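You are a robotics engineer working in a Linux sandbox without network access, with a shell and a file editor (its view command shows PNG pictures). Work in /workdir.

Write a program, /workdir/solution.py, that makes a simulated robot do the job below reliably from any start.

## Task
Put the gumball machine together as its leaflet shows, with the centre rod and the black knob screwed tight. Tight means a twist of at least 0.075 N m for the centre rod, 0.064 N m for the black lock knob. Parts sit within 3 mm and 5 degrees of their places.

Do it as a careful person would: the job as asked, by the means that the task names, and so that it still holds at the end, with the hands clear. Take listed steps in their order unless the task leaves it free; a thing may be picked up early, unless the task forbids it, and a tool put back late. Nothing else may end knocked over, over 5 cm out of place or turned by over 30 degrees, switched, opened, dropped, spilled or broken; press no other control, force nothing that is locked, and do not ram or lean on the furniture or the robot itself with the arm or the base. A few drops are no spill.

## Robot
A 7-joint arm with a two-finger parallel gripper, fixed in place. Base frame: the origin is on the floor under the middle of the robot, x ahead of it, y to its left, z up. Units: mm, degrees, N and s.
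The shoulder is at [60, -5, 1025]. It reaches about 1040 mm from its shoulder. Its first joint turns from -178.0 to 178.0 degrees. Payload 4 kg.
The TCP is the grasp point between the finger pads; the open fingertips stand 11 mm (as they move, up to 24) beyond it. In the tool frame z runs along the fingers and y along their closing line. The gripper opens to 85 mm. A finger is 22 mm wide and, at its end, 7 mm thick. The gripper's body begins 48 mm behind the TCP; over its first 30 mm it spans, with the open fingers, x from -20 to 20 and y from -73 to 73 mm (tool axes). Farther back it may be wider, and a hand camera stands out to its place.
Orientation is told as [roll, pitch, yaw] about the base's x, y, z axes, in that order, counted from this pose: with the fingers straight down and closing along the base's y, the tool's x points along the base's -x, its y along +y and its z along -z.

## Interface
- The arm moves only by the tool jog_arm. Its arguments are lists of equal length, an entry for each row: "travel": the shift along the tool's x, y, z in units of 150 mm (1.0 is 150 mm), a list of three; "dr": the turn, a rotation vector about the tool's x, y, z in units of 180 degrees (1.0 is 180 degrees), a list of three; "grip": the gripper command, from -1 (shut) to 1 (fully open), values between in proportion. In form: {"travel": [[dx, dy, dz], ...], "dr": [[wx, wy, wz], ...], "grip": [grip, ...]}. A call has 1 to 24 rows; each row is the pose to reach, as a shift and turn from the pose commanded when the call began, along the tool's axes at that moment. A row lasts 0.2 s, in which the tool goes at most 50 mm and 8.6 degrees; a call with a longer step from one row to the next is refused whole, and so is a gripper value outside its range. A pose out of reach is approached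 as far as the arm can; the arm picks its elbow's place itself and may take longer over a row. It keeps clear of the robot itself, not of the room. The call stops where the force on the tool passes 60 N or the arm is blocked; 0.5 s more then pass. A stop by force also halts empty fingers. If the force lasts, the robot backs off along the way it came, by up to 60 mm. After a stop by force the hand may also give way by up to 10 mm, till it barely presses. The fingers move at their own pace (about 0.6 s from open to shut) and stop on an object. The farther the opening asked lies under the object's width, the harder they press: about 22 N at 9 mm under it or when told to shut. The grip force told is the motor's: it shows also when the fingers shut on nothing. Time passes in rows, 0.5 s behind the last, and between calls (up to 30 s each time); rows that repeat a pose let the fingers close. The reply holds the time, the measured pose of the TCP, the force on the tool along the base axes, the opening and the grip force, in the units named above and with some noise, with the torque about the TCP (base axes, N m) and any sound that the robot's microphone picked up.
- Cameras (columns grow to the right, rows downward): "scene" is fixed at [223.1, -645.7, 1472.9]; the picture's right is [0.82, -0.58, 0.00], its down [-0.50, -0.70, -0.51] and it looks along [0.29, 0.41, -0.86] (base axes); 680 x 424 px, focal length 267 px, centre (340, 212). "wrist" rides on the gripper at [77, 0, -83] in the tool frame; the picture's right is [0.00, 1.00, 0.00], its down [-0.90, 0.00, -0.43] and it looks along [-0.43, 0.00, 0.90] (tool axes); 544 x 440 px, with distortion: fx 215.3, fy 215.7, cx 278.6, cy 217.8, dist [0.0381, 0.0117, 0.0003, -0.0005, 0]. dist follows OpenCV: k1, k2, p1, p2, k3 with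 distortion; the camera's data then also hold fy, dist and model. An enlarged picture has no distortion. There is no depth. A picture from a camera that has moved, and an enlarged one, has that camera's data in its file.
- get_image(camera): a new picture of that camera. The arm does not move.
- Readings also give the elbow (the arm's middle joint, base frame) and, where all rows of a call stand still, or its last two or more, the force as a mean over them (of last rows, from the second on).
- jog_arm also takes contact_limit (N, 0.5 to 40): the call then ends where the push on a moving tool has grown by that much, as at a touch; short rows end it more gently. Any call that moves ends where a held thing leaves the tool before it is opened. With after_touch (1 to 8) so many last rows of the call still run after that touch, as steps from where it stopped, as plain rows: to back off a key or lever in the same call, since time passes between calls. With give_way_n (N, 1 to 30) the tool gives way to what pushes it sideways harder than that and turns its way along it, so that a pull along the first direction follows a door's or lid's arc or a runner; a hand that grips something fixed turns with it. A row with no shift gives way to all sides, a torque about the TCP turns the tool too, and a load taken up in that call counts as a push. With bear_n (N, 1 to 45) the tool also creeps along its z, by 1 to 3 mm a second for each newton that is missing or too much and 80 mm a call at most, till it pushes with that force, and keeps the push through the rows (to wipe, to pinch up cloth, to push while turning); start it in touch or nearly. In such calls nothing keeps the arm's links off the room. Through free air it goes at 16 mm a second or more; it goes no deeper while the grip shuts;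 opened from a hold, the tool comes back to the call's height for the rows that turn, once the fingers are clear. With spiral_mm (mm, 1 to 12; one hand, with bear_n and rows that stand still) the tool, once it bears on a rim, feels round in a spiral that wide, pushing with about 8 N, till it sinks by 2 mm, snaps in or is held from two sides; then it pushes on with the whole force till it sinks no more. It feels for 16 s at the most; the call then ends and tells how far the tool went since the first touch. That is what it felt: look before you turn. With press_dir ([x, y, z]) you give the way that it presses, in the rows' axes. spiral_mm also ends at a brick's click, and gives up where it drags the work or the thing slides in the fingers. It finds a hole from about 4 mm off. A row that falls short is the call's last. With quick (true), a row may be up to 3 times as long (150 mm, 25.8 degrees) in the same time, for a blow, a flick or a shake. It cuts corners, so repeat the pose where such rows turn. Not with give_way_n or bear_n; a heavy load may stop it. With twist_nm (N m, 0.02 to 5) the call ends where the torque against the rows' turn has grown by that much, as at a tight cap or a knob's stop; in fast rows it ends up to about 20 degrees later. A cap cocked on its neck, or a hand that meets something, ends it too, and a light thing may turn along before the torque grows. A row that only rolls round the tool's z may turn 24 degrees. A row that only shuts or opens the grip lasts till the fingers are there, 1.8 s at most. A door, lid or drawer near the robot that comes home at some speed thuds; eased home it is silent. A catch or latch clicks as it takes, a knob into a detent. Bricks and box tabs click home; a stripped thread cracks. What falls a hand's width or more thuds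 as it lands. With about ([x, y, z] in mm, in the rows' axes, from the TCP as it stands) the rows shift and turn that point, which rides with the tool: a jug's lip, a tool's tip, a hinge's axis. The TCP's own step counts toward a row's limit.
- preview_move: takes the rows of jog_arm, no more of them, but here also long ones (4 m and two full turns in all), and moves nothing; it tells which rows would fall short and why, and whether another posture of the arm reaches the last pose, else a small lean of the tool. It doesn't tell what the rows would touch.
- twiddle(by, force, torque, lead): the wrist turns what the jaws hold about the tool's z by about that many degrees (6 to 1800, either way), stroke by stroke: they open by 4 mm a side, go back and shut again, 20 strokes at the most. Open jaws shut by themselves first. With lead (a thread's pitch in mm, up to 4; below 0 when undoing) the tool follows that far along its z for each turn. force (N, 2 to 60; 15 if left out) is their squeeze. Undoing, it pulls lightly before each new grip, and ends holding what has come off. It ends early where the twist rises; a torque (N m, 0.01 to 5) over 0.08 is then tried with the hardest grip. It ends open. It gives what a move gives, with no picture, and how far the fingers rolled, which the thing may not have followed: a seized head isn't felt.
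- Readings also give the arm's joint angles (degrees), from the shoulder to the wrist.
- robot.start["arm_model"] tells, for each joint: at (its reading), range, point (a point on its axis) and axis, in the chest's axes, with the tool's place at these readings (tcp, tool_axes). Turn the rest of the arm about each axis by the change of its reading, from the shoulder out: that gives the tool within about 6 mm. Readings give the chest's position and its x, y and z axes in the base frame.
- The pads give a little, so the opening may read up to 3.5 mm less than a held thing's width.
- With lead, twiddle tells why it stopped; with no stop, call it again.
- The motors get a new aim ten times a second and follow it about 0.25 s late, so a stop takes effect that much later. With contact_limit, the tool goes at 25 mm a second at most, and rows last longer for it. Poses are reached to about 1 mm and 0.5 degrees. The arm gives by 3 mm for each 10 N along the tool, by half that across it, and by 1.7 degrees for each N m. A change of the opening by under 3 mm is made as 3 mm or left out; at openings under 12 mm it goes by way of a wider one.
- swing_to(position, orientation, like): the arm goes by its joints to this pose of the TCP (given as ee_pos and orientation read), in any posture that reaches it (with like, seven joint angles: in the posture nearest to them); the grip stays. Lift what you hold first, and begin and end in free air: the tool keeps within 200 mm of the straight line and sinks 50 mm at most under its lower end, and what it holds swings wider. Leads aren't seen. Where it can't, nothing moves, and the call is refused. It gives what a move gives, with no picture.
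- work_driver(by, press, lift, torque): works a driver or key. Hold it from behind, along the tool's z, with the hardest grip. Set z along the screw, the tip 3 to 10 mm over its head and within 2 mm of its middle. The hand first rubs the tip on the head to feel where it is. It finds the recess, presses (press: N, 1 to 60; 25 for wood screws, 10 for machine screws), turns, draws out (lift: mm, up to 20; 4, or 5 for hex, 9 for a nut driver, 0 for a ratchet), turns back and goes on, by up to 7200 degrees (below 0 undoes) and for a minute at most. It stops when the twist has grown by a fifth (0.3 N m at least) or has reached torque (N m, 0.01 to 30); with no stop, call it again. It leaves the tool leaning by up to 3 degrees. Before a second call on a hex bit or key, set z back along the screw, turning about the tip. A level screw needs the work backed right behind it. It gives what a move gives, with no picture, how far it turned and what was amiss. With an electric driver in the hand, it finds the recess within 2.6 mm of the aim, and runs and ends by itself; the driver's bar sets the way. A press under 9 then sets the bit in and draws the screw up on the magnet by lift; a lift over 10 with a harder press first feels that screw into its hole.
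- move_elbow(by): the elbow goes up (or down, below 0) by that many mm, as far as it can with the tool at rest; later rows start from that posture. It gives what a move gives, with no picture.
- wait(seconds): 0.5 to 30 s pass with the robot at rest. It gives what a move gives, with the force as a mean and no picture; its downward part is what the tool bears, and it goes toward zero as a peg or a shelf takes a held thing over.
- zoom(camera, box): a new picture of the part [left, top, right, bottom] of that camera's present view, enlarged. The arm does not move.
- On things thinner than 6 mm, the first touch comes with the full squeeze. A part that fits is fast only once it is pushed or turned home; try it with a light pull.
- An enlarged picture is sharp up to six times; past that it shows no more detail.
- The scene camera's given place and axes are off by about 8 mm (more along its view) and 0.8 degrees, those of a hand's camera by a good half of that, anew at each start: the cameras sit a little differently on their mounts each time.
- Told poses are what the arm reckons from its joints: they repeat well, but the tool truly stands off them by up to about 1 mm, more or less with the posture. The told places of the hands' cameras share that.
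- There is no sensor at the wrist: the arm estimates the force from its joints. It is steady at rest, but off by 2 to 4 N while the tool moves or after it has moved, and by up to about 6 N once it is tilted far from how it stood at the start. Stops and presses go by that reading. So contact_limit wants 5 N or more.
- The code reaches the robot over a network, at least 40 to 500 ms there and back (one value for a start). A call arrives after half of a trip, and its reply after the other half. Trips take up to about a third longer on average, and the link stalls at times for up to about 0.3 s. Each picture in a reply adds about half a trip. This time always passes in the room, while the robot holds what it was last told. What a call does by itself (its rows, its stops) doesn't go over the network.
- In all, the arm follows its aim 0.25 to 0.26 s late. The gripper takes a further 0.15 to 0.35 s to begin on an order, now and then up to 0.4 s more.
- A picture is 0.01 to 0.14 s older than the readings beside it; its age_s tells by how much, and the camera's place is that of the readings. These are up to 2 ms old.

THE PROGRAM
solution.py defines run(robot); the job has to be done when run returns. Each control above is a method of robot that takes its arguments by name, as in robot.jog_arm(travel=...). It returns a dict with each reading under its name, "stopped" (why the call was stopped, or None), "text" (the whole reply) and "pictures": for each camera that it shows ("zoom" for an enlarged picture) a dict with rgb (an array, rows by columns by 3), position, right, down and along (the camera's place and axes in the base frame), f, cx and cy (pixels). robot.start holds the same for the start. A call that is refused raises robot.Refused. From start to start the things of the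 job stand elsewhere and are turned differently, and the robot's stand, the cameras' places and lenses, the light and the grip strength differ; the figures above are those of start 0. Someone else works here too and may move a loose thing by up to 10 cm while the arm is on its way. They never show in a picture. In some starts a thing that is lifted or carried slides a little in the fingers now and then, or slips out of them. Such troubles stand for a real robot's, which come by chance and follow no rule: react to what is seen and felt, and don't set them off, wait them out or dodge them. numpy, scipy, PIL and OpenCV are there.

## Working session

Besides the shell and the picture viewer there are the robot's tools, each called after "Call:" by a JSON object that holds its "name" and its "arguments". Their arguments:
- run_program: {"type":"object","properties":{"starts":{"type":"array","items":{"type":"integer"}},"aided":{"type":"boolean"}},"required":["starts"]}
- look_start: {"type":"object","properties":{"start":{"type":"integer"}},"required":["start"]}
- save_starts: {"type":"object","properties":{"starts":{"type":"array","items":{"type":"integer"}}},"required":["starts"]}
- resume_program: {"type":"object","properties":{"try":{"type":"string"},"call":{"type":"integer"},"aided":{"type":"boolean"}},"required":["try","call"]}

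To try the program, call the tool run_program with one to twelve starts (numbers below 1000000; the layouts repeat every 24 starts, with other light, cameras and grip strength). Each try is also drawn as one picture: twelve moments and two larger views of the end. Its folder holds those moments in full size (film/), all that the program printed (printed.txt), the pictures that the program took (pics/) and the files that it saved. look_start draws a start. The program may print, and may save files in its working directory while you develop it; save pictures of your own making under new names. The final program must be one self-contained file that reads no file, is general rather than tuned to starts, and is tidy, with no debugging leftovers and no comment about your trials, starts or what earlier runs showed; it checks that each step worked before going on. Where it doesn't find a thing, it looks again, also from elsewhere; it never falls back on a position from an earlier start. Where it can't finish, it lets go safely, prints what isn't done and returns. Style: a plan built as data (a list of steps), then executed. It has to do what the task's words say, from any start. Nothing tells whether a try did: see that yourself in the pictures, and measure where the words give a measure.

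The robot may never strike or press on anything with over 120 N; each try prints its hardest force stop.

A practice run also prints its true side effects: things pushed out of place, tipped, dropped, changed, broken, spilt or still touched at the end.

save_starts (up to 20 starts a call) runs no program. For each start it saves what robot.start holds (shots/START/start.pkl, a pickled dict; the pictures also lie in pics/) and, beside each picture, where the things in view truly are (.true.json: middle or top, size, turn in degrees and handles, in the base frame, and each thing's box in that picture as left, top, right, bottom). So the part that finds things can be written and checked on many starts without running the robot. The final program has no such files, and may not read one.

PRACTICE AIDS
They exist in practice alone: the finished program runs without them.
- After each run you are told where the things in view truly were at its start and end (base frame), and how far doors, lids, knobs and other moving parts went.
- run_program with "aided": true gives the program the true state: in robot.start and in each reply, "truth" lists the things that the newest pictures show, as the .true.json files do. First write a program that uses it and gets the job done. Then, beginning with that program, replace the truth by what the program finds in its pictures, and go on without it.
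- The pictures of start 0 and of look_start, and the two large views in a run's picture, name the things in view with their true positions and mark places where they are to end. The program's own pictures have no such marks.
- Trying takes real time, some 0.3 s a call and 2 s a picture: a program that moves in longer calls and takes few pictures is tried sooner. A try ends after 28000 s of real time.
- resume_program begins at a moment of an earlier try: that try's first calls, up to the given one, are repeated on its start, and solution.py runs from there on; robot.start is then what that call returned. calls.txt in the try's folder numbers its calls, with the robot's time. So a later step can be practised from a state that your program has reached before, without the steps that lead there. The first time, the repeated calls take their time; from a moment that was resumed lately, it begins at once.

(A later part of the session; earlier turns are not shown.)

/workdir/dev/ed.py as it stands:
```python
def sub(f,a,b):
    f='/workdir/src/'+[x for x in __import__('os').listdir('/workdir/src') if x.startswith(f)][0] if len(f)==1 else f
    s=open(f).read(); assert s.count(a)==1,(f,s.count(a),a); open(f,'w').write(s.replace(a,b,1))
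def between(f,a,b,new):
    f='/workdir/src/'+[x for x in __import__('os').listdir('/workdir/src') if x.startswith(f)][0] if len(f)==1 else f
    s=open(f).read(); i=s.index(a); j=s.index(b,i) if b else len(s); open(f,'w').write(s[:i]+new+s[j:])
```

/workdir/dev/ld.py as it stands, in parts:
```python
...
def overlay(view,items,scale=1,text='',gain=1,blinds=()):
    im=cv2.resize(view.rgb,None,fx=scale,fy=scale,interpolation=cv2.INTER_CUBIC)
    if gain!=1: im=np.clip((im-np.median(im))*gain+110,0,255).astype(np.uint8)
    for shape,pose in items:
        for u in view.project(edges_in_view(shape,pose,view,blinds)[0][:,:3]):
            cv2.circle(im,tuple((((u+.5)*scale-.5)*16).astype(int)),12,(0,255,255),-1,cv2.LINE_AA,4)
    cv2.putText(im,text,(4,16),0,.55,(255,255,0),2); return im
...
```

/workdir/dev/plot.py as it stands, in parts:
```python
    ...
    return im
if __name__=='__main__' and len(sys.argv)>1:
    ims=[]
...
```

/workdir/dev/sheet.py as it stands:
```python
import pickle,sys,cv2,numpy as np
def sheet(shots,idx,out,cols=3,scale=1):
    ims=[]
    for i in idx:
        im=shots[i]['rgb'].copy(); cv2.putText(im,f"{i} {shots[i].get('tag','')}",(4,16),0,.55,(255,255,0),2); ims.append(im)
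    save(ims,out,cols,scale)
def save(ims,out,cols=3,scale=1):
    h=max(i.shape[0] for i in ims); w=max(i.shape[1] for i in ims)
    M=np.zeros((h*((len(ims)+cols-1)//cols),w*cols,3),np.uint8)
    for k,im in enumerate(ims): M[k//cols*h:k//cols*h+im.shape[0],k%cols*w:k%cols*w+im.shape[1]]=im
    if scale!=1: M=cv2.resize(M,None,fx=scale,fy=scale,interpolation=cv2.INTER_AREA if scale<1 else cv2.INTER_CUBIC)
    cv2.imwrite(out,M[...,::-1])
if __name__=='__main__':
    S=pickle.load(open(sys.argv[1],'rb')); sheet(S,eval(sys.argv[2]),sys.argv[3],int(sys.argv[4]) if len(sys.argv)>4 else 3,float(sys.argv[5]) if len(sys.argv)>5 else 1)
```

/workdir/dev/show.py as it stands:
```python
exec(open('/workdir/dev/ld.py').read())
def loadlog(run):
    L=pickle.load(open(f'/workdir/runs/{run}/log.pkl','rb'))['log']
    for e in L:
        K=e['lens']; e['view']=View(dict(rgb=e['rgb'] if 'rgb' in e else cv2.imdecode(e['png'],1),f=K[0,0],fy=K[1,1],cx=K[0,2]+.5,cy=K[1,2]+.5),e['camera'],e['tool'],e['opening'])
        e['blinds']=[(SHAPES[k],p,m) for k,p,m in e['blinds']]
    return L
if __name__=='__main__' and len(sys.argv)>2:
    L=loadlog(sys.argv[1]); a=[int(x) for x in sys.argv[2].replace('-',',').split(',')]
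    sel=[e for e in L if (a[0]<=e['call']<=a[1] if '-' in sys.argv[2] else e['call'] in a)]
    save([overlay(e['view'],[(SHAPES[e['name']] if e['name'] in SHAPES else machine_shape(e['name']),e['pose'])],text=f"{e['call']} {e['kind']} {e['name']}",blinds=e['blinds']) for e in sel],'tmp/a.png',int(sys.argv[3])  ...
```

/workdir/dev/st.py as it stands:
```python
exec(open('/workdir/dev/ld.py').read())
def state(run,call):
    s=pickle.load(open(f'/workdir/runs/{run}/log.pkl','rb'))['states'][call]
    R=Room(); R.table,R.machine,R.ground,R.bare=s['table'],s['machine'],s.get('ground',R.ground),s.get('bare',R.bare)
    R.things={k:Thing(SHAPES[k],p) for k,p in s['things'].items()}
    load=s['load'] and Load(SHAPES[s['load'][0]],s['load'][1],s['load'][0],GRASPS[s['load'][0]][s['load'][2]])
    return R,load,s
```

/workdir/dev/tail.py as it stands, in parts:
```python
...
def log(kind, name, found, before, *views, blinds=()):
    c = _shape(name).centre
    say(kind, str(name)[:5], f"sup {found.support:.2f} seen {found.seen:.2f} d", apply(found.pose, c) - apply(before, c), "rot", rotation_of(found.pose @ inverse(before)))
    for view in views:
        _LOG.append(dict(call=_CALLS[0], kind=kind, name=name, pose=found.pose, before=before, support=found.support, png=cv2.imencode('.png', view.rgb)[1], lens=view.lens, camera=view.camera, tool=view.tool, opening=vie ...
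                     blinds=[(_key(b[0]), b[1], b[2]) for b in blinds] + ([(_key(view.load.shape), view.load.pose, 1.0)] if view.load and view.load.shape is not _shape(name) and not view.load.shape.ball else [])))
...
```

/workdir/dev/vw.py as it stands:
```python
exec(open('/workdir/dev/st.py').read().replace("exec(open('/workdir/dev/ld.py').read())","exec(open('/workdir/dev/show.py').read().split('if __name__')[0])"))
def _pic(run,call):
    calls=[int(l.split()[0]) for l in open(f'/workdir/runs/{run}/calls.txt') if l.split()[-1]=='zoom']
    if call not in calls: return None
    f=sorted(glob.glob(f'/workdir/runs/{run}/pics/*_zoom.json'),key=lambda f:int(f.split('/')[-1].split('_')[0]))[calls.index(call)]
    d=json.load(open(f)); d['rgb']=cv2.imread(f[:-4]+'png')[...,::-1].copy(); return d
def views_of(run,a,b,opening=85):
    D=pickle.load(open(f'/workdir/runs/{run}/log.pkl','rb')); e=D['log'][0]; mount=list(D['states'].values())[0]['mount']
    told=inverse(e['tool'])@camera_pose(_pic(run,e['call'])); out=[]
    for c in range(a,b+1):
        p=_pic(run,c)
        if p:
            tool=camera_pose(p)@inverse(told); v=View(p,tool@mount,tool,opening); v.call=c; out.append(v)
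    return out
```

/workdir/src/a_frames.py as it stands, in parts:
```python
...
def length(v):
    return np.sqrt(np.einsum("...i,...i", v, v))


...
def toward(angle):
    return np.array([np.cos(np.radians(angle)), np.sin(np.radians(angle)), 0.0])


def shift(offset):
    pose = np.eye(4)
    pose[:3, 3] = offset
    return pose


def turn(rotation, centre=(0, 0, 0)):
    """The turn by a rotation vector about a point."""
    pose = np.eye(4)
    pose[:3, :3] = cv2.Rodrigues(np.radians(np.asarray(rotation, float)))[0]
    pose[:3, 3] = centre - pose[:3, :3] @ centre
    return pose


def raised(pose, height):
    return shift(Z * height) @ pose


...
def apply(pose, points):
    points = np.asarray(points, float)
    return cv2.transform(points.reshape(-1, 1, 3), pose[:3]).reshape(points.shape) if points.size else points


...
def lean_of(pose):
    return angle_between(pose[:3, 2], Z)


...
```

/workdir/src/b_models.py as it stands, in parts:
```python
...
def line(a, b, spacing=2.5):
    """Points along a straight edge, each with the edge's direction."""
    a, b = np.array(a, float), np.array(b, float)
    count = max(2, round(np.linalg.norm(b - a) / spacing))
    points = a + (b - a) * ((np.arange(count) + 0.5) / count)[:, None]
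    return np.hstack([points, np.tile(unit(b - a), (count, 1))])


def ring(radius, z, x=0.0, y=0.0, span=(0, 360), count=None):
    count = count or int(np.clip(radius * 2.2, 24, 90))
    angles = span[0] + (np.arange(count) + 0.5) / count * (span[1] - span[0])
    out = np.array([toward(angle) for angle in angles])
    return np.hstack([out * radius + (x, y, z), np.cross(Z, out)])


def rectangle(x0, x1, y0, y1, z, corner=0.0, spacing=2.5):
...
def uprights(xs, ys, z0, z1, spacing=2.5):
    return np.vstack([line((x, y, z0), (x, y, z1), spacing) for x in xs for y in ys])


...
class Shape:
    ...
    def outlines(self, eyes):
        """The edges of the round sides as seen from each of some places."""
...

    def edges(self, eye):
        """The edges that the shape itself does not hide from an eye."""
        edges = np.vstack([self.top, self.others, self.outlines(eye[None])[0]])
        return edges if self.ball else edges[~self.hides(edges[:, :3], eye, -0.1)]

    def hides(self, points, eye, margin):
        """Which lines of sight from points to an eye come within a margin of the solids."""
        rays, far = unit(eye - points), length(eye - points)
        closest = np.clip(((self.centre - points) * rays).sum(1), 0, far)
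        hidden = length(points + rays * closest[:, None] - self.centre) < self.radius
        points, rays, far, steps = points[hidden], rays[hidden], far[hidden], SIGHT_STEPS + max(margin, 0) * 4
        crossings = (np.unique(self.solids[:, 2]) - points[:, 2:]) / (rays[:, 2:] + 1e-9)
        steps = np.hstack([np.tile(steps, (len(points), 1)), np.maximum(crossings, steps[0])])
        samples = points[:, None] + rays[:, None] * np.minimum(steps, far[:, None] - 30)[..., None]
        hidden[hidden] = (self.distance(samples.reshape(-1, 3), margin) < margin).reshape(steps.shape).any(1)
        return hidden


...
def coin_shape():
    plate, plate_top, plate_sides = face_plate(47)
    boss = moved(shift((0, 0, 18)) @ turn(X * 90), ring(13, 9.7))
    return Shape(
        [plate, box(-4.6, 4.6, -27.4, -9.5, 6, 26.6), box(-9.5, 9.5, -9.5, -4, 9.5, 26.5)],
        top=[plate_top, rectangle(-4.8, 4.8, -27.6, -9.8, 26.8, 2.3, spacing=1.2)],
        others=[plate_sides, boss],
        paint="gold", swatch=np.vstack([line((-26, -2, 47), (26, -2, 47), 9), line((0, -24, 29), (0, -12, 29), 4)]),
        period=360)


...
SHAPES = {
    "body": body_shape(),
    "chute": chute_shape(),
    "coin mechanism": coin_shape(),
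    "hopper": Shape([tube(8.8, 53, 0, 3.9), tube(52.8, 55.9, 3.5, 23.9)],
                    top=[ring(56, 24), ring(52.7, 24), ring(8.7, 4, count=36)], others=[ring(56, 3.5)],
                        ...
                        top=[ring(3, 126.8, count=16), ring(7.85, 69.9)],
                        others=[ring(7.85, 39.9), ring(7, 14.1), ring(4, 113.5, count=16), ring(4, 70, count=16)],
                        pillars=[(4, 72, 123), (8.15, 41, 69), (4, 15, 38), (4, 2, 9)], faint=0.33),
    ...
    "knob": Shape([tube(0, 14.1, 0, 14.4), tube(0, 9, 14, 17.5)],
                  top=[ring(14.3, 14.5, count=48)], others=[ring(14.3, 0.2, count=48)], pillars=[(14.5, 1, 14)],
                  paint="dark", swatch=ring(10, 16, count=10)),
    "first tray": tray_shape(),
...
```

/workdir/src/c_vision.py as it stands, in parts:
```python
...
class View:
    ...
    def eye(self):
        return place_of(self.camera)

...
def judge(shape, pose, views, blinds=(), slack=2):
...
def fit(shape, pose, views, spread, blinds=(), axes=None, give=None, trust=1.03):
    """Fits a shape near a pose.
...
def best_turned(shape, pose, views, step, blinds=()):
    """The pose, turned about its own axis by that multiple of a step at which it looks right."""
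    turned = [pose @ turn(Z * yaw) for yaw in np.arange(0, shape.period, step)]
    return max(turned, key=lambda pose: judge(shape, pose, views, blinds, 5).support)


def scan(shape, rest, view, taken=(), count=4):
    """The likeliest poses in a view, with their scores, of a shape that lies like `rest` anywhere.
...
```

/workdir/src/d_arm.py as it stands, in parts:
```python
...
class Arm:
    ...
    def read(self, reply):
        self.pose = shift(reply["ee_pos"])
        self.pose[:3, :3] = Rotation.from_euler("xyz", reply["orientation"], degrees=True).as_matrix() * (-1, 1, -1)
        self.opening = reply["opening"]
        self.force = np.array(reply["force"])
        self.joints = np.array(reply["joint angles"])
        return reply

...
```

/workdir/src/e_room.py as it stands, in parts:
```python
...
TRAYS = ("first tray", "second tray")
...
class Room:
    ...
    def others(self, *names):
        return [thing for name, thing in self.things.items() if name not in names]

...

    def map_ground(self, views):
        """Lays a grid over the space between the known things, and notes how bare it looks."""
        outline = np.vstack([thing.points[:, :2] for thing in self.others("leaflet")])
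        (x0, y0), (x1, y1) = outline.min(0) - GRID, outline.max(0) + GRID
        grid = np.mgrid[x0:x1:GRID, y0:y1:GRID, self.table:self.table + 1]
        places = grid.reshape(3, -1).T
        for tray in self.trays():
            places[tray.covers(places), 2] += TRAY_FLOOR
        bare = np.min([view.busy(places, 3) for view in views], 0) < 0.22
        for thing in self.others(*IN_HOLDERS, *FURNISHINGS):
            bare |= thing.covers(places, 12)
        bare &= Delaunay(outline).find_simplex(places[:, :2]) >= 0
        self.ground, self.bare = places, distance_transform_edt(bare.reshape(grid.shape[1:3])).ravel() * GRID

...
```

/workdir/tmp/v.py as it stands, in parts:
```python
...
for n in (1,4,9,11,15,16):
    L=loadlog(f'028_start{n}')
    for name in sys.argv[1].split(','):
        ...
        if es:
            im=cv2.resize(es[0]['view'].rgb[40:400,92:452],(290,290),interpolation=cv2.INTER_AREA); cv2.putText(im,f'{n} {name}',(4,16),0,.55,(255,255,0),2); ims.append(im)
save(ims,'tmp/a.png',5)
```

```bash
cd /workdir; rm -f tmp/a.png; cat > tmp/e.py <<'E'
exec(open('/workdir/dev/ed.py').read())
between('b','    def edges(self, eye)','    def hides','''    def unhidden(self, edges, eye):
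        return edges if self.ball else edges[~self.hides(edges[:, :3], eye, -0.1)]

    def edges(self, eye):
        """The edges that the shape itself does not hide from an eye."""
        return self.unhidden(np.vstack([self.top, self.others, self.outlines(eye[None])[0]]), eye)

    def lying(self, rest):
        """The same shape with those edges for its top that show from above when it lies like `rest`."""
        fallen = copy.copy(self)
        fallen.top = self.unhidden(np.vstack([self.top, self.others]), self.centre + rest[2, :3] * 300)
        fallen.disc, fallen.period = False, 360
        return fallen

    def attitudes(self):
        """The ways in which it may lie after a fall, but for its yaw; broad things only come to lean."""
        for lean in range(0, 181 if self.high[0] < 32 else 31, 15):
            sides = 1 if self.disc or not self.period else max(1, round(24 * np.sin(np.radians(lean))))
            for side in np.arange(sides) * 360 / sides:
                pose = turn(toward(side) * lean)
                yield raised(pose, -apply(pose, self.skin)[:, 2].min())

''')
sub('b','''        others=[plate_sides, boss],
        paint="gold", swatch=np.vstack([line((-26, -2, 47), (26, -2, 47), 9), line((0, -24, 29), (0, -12, 29), 4)]),''','''        others=[plate_sides, boss, rectangle(-4.8, 4.8, -27.6, -9.8, 5.8, 2.3, spacing=3.5),
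                uprights((-4.4, 4.4), (-27.2,), 8, 25, spacing=3.5), line((-8, -3.9, 41), (8, -3.9, 41))],
        paint="gold", swatch=np.vstack([line((-26, -2, 44), (26, -2, 44), 13), line((0, -25, 22), (0, -11, 22), 7),
                                        line((-28, -2, 12), (28, -2, 12), 28)]),''')
sub('b','''others=[ring(14.3, 0.2, count=48)], pillars''','''others=[ring(14.3, 0.2, count=48), ring(4.3, 0)], pillars''')
sub('b','swatch=ring(10, 16, count=10)','swatch=ring(9, 12, count=10)')
sub('b','others=[ring(7.85, 39.9), ring(7, 14.1), ring(4, 113.5, count=16), ring(4, 70, count=16)]','others=[ring(7.85, 39.9), ring(7, 14.1), ring(7, 9.9), ring(4, 113.5, count=16),\n                                ring(4, 70, count=16), ring(3, -0.1, count=16)]')
sub('e','''    def map_ground''','''    def locate_fallen(self, name, views):
        """Searches views, the first from straight above, for a part in any attitude; tells whether it was found."""
        shape, blinds, taken = SHAPES[name], self.blinds(name), self.others(name, *TRAYS)

        def raised_best(pose):
            back = views[0].eye - apply(pose, shape.centre)
            return max((judge(shape, shift(back * up / back[2]) @ pose, views, blinds, 5) for up in (-2, 4, 10, 17)),
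                       key=lambda found: found.support)

        guesses = [guess for rest in shape.attitudes()
                   for guess in scan(shape.lying(rest), raised(rest, self.table + 2), views[0], taken, 2)]
        fits = [raised_best(pose) for _, pose in sorted(guesses, key=lambda guess: -guess[0])[:120]]
        for count, spread in ((16, 5), (5, 3)):
            poses = [found.pose for found in sorted(fits, key=lambda found: -found.support)[:count]]
            poses = [best_turned(shape, pose, views, 8) if shape.disc else pose for pose in poses]
            fits = [fit(shape, pose, views, (spread,) * 3 + (2.5 * spread,) * 3, blinds) for pose in poses]
        return sorted(fits, key=lambda found: -found.support)

    def map_ground''')
E
python3 tmp/e.py; cat > dev/t5.py <<'E'
exec(open('/workdir/dev/vw.py').read())
def cases(names,runs=(1,4,9,11,15,16)):
    for n in runs:
        run=f'028_start{n}'; L=loadlog(run); D=pickle.load(open(f'/workdir/runs/{run}/log.pkl','rb'))
        for name,t in D['truth'].items():
            if name.split()[-1] in names and t:
                es=[e for e in L if e['kind']=='drop' and e['name']==name]; R=state(run,es[0]['call'])[0]
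                yield n,name,R,[e['view'] for e in es],[e['view'] for e in L if e['kind']=='near' and e['name']==name],t[0]
if __name__=='__main__':
    ims=[]
    for n,name,R,V,N,t in cases(sys.argv[2].split(',')):
        t0=time.time(); F=R.locate_fallen(name,V); c=SHAPES[name].centre
        print(n,name[:5],'true tilt',t['tilt'],f'{time.time()-t0:.0f}s',' | '.join(f"{f.support:.2f} m{f.merit:.0f} d{length(apply(f.pose,c)-t['centre']):.0f} l{lean_of(f.pose):.0f}" for f in F[:3]),flush=True)
        v=(N or V)[0]; im=overlay(v,[(SHAPES[name],F[0].pose)])[40:400,92:452].copy(); cv2.putText(im,f'{n} {name}',(4,16),0,.55,(255,255,0),2); ims.append(im)
    pickle.dump(ims,open(f'/workdir/tmp/ims{sys.argv[1]}','wb'))
E
cat > dev/both.sh <<'E'
cd /workdir; export OMP_NUM_THREADS=1 OPENBLAS_NUM_THREADS=1
python3 dev/t5.py 0 $1 > tmp/o0 & python3 dev/t5.py 1 $2 > tmp/o1; wait; cat tmp/o0 tmp/o1
python3 -c "
exec(open('/workdir/dev/ld.py').read())
save([cv2.resize(i,(290,290),interpolation=cv2.INTER_AREA) for k in '01' for i in pickle.load(open('tmp/ims'+k,'rb'))],'tmp/a.png',5)"
E
sh dev/both.sh chute,knob mechanism,rod
```

```text
1 knob true tilt 23 8s 0.55 m63 d0 l22 | 0.54 m63 d0 l22 | 0.52 m59 d0 l22
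4 chute true tilt 13 83s 0.57 m154 d2 l15 | 0.56 m157 d2 l14 | 0.55 m150 d3 l15
4 knob true tilt 20 9s 0.61 m74 d2 l19 | 0.61 m73 d2 l19 | 0.61 m74 d2 l19
9 chute true tilt 5 82s 0.62 m163 d1 l5 | 0.62 m163 d1 l5 | 0.62 m163 d1 l6
11 chute true tilt 125 86s 0.41 m50 d105 l95 | 0.41 m53 d99 l118 | 0.41 m53 d99 l116
11 knob true tilt 0 9s 0.45 m44 d4 l23 | 0.45 m44 d4 l23 | 0.44 m44 d4 l23
15 chute true tilt 90 75s 0.63 m175 d1 l89 | 0.63 m175 d1 l89 | 0.63 m175 d1 l89
15 knob true tilt 0 7s 0.63 m14 d133 l84 | 0.60 m29 d130 l97 | 0.53 m64 d2 l1
16 knob true tilt 135 8s 0.54 m78 d1 l136 | 0.54 m78 d1 l136 | 0.52 m72 d3 l151
1 coin  true tilt 89 48s 0.59 m87 d21 l88 | 0.55 m81 d22 l91 | 0.55 m85 d14 l87
1 centr true tilt 93 42s 0.42 m99 d1 l93 | 0.42 m99 d1 l93 | 0.41 m97 d1 l93
4 coin  true tilt 90 50s 0.59 m122 d1 l90 | 0.59 m122 d1 l90 | 0.55 m104 d1 l90
4 centr true tilt 0 43s 0.50 m118 d1 l0 | 0.50 m119 d1 l0 | 0.50 m116 d1 l0
9 coin  true tilt 90 52s 0.66 m128 d0 l89 | 0.66 m128 d0 l90 | 0.66 m128 d1 l90
9 centr true tilt 18 41s 0.54 m115 d1 l17 | 0.54 m113 d1 l17 | 0.54 m113 d1 l17
11 coin  true tilt 18 43s 0.58 m173 d1 l18 | 0.58 m173 d1 l18 | 0.58 m173 d1 l18
11 centr true tilt 26 40s 0.51 m112 d1 l26 | 0.50 m105 d5 l20 | 0.50 m110 d1 l26
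15 coin  true tilt 85 49s 0.53 m152 d2 l88 | 0.51 m146 d2 l86 | 0.50 m144 d1 l84
15 centr true tilt 90 38s 0.47 m119 d1 l90 | 0.47 m121 d1 l90 | 0.47 m118 d1 l90
16 coin  true tilt 90 43s 0.55 m97 d2 l91 | 0.55 m97 d2 l91 | 0.52 m96 d3 l88
16 centr true tilt 86 38s 0.33 m51 d3 l89 | 0.32 m47 d2 l87 | 0.29 m37 d15 l93
```

View /workdir/tmp/a.png

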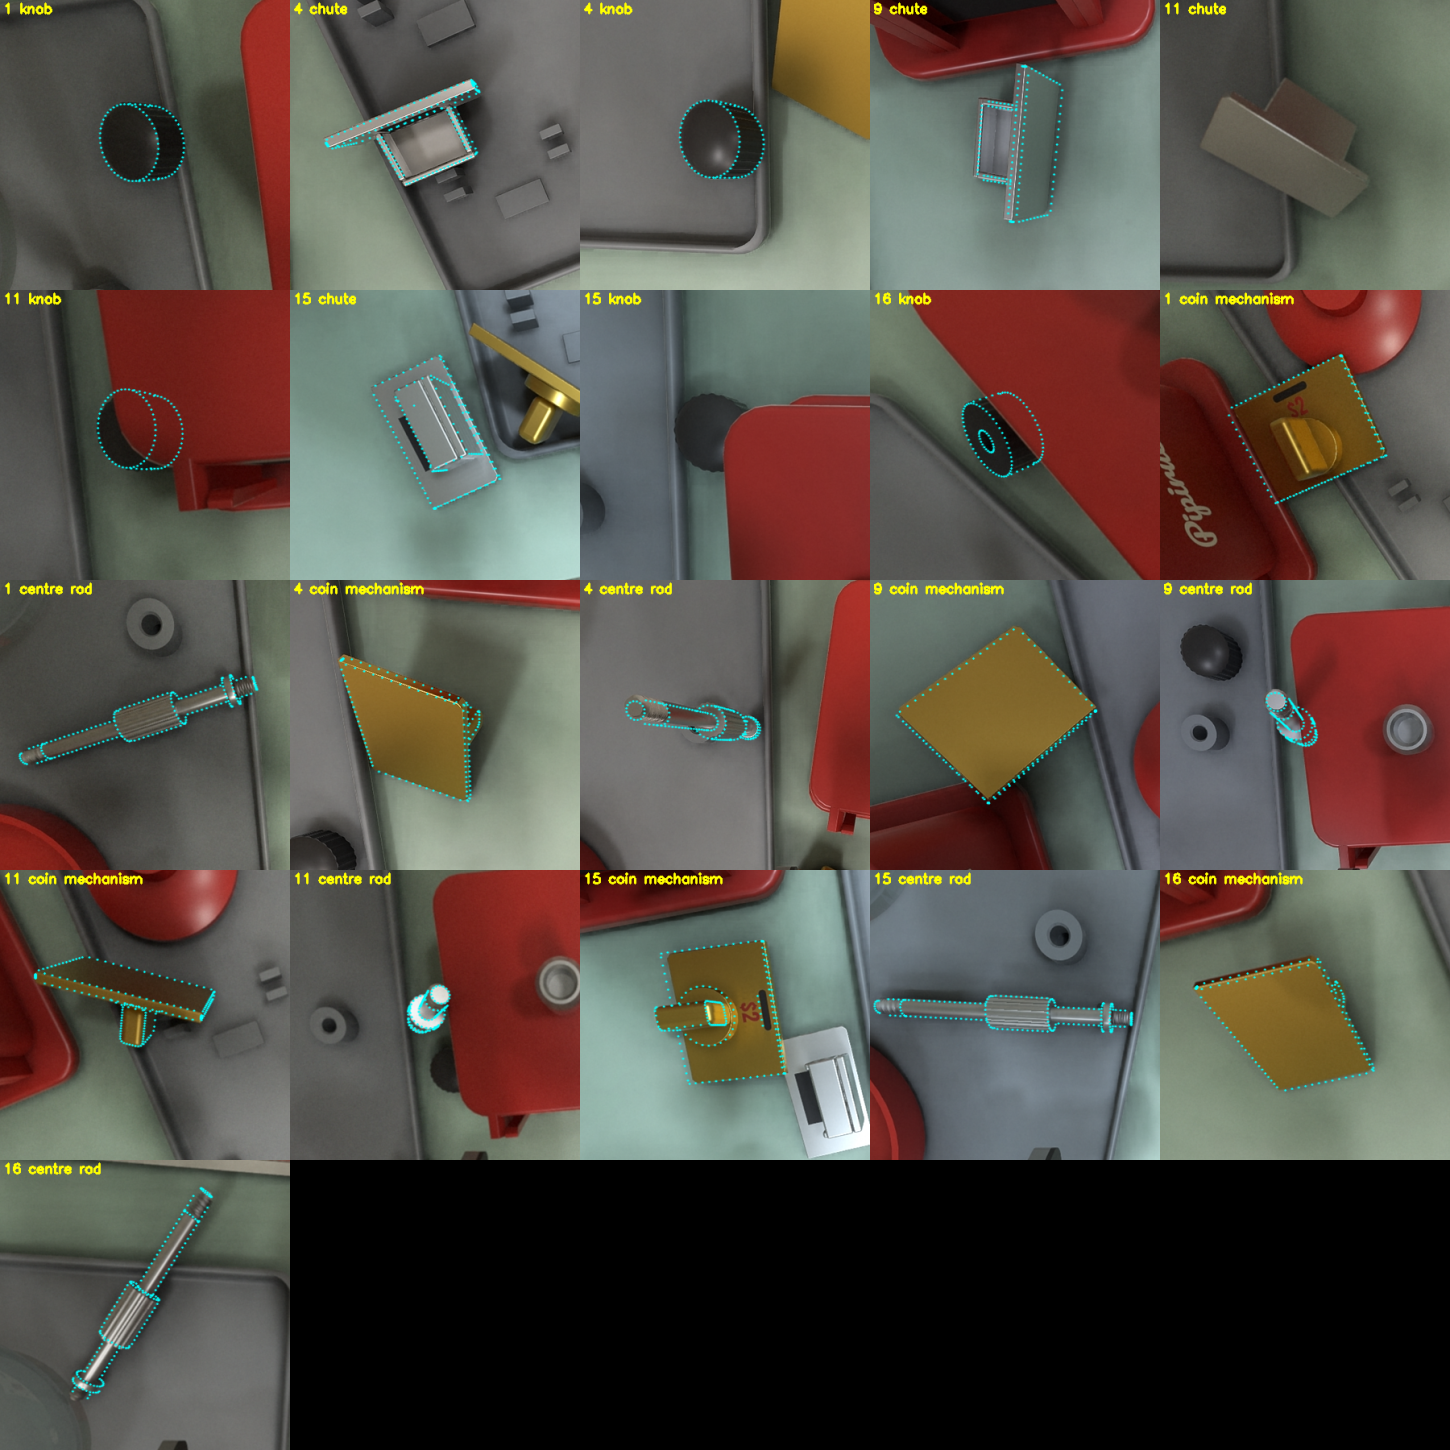

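```bash
cd /workdir; rm -f tmp/a.png; cat > tmp/t.py <<'E'
exec(open('/workdir/dev/t5.py').read().split("if __name__=='__main__':\n    ims")[0])
n,name,R,V,N,t=next(cases(['chute'],(11,)))
sh=SHAPES[name]
F=R.locate_fallen(name,N); f=max(F,key=lambda f:f.merit); print([(round(f.support,2),round(f.merit),round(lean_of(f.pose))) for f in F],apply(f.pose,sh.centre)-t['centre'])
for v in V+N: print([round(judge(sh,f.pose,[v],(),s).support,2) for s in (2,5)])
save([overlay(v,[(sh,f.pose)]) for v in V+N],'tmp/a.png',2)
E
python3 tmp/t.py
```

```text
[(np.float64(0.52), 90, 124), (np.float64(0.51), 78, 164), (np.float64(0.42), 63, 76), (np.float64(0.42), 63, 75), (np.float64(0.41), 79, 137)] [0.08 0.   0.08]
[np.float64(0.35), np.float64(0.39)]
[np.float64(0.33), np.float64(0.37)]
[np.float64(0.53), np.float64(0.53)]
[np.float64(0.52), np.float64(0.55)]
```

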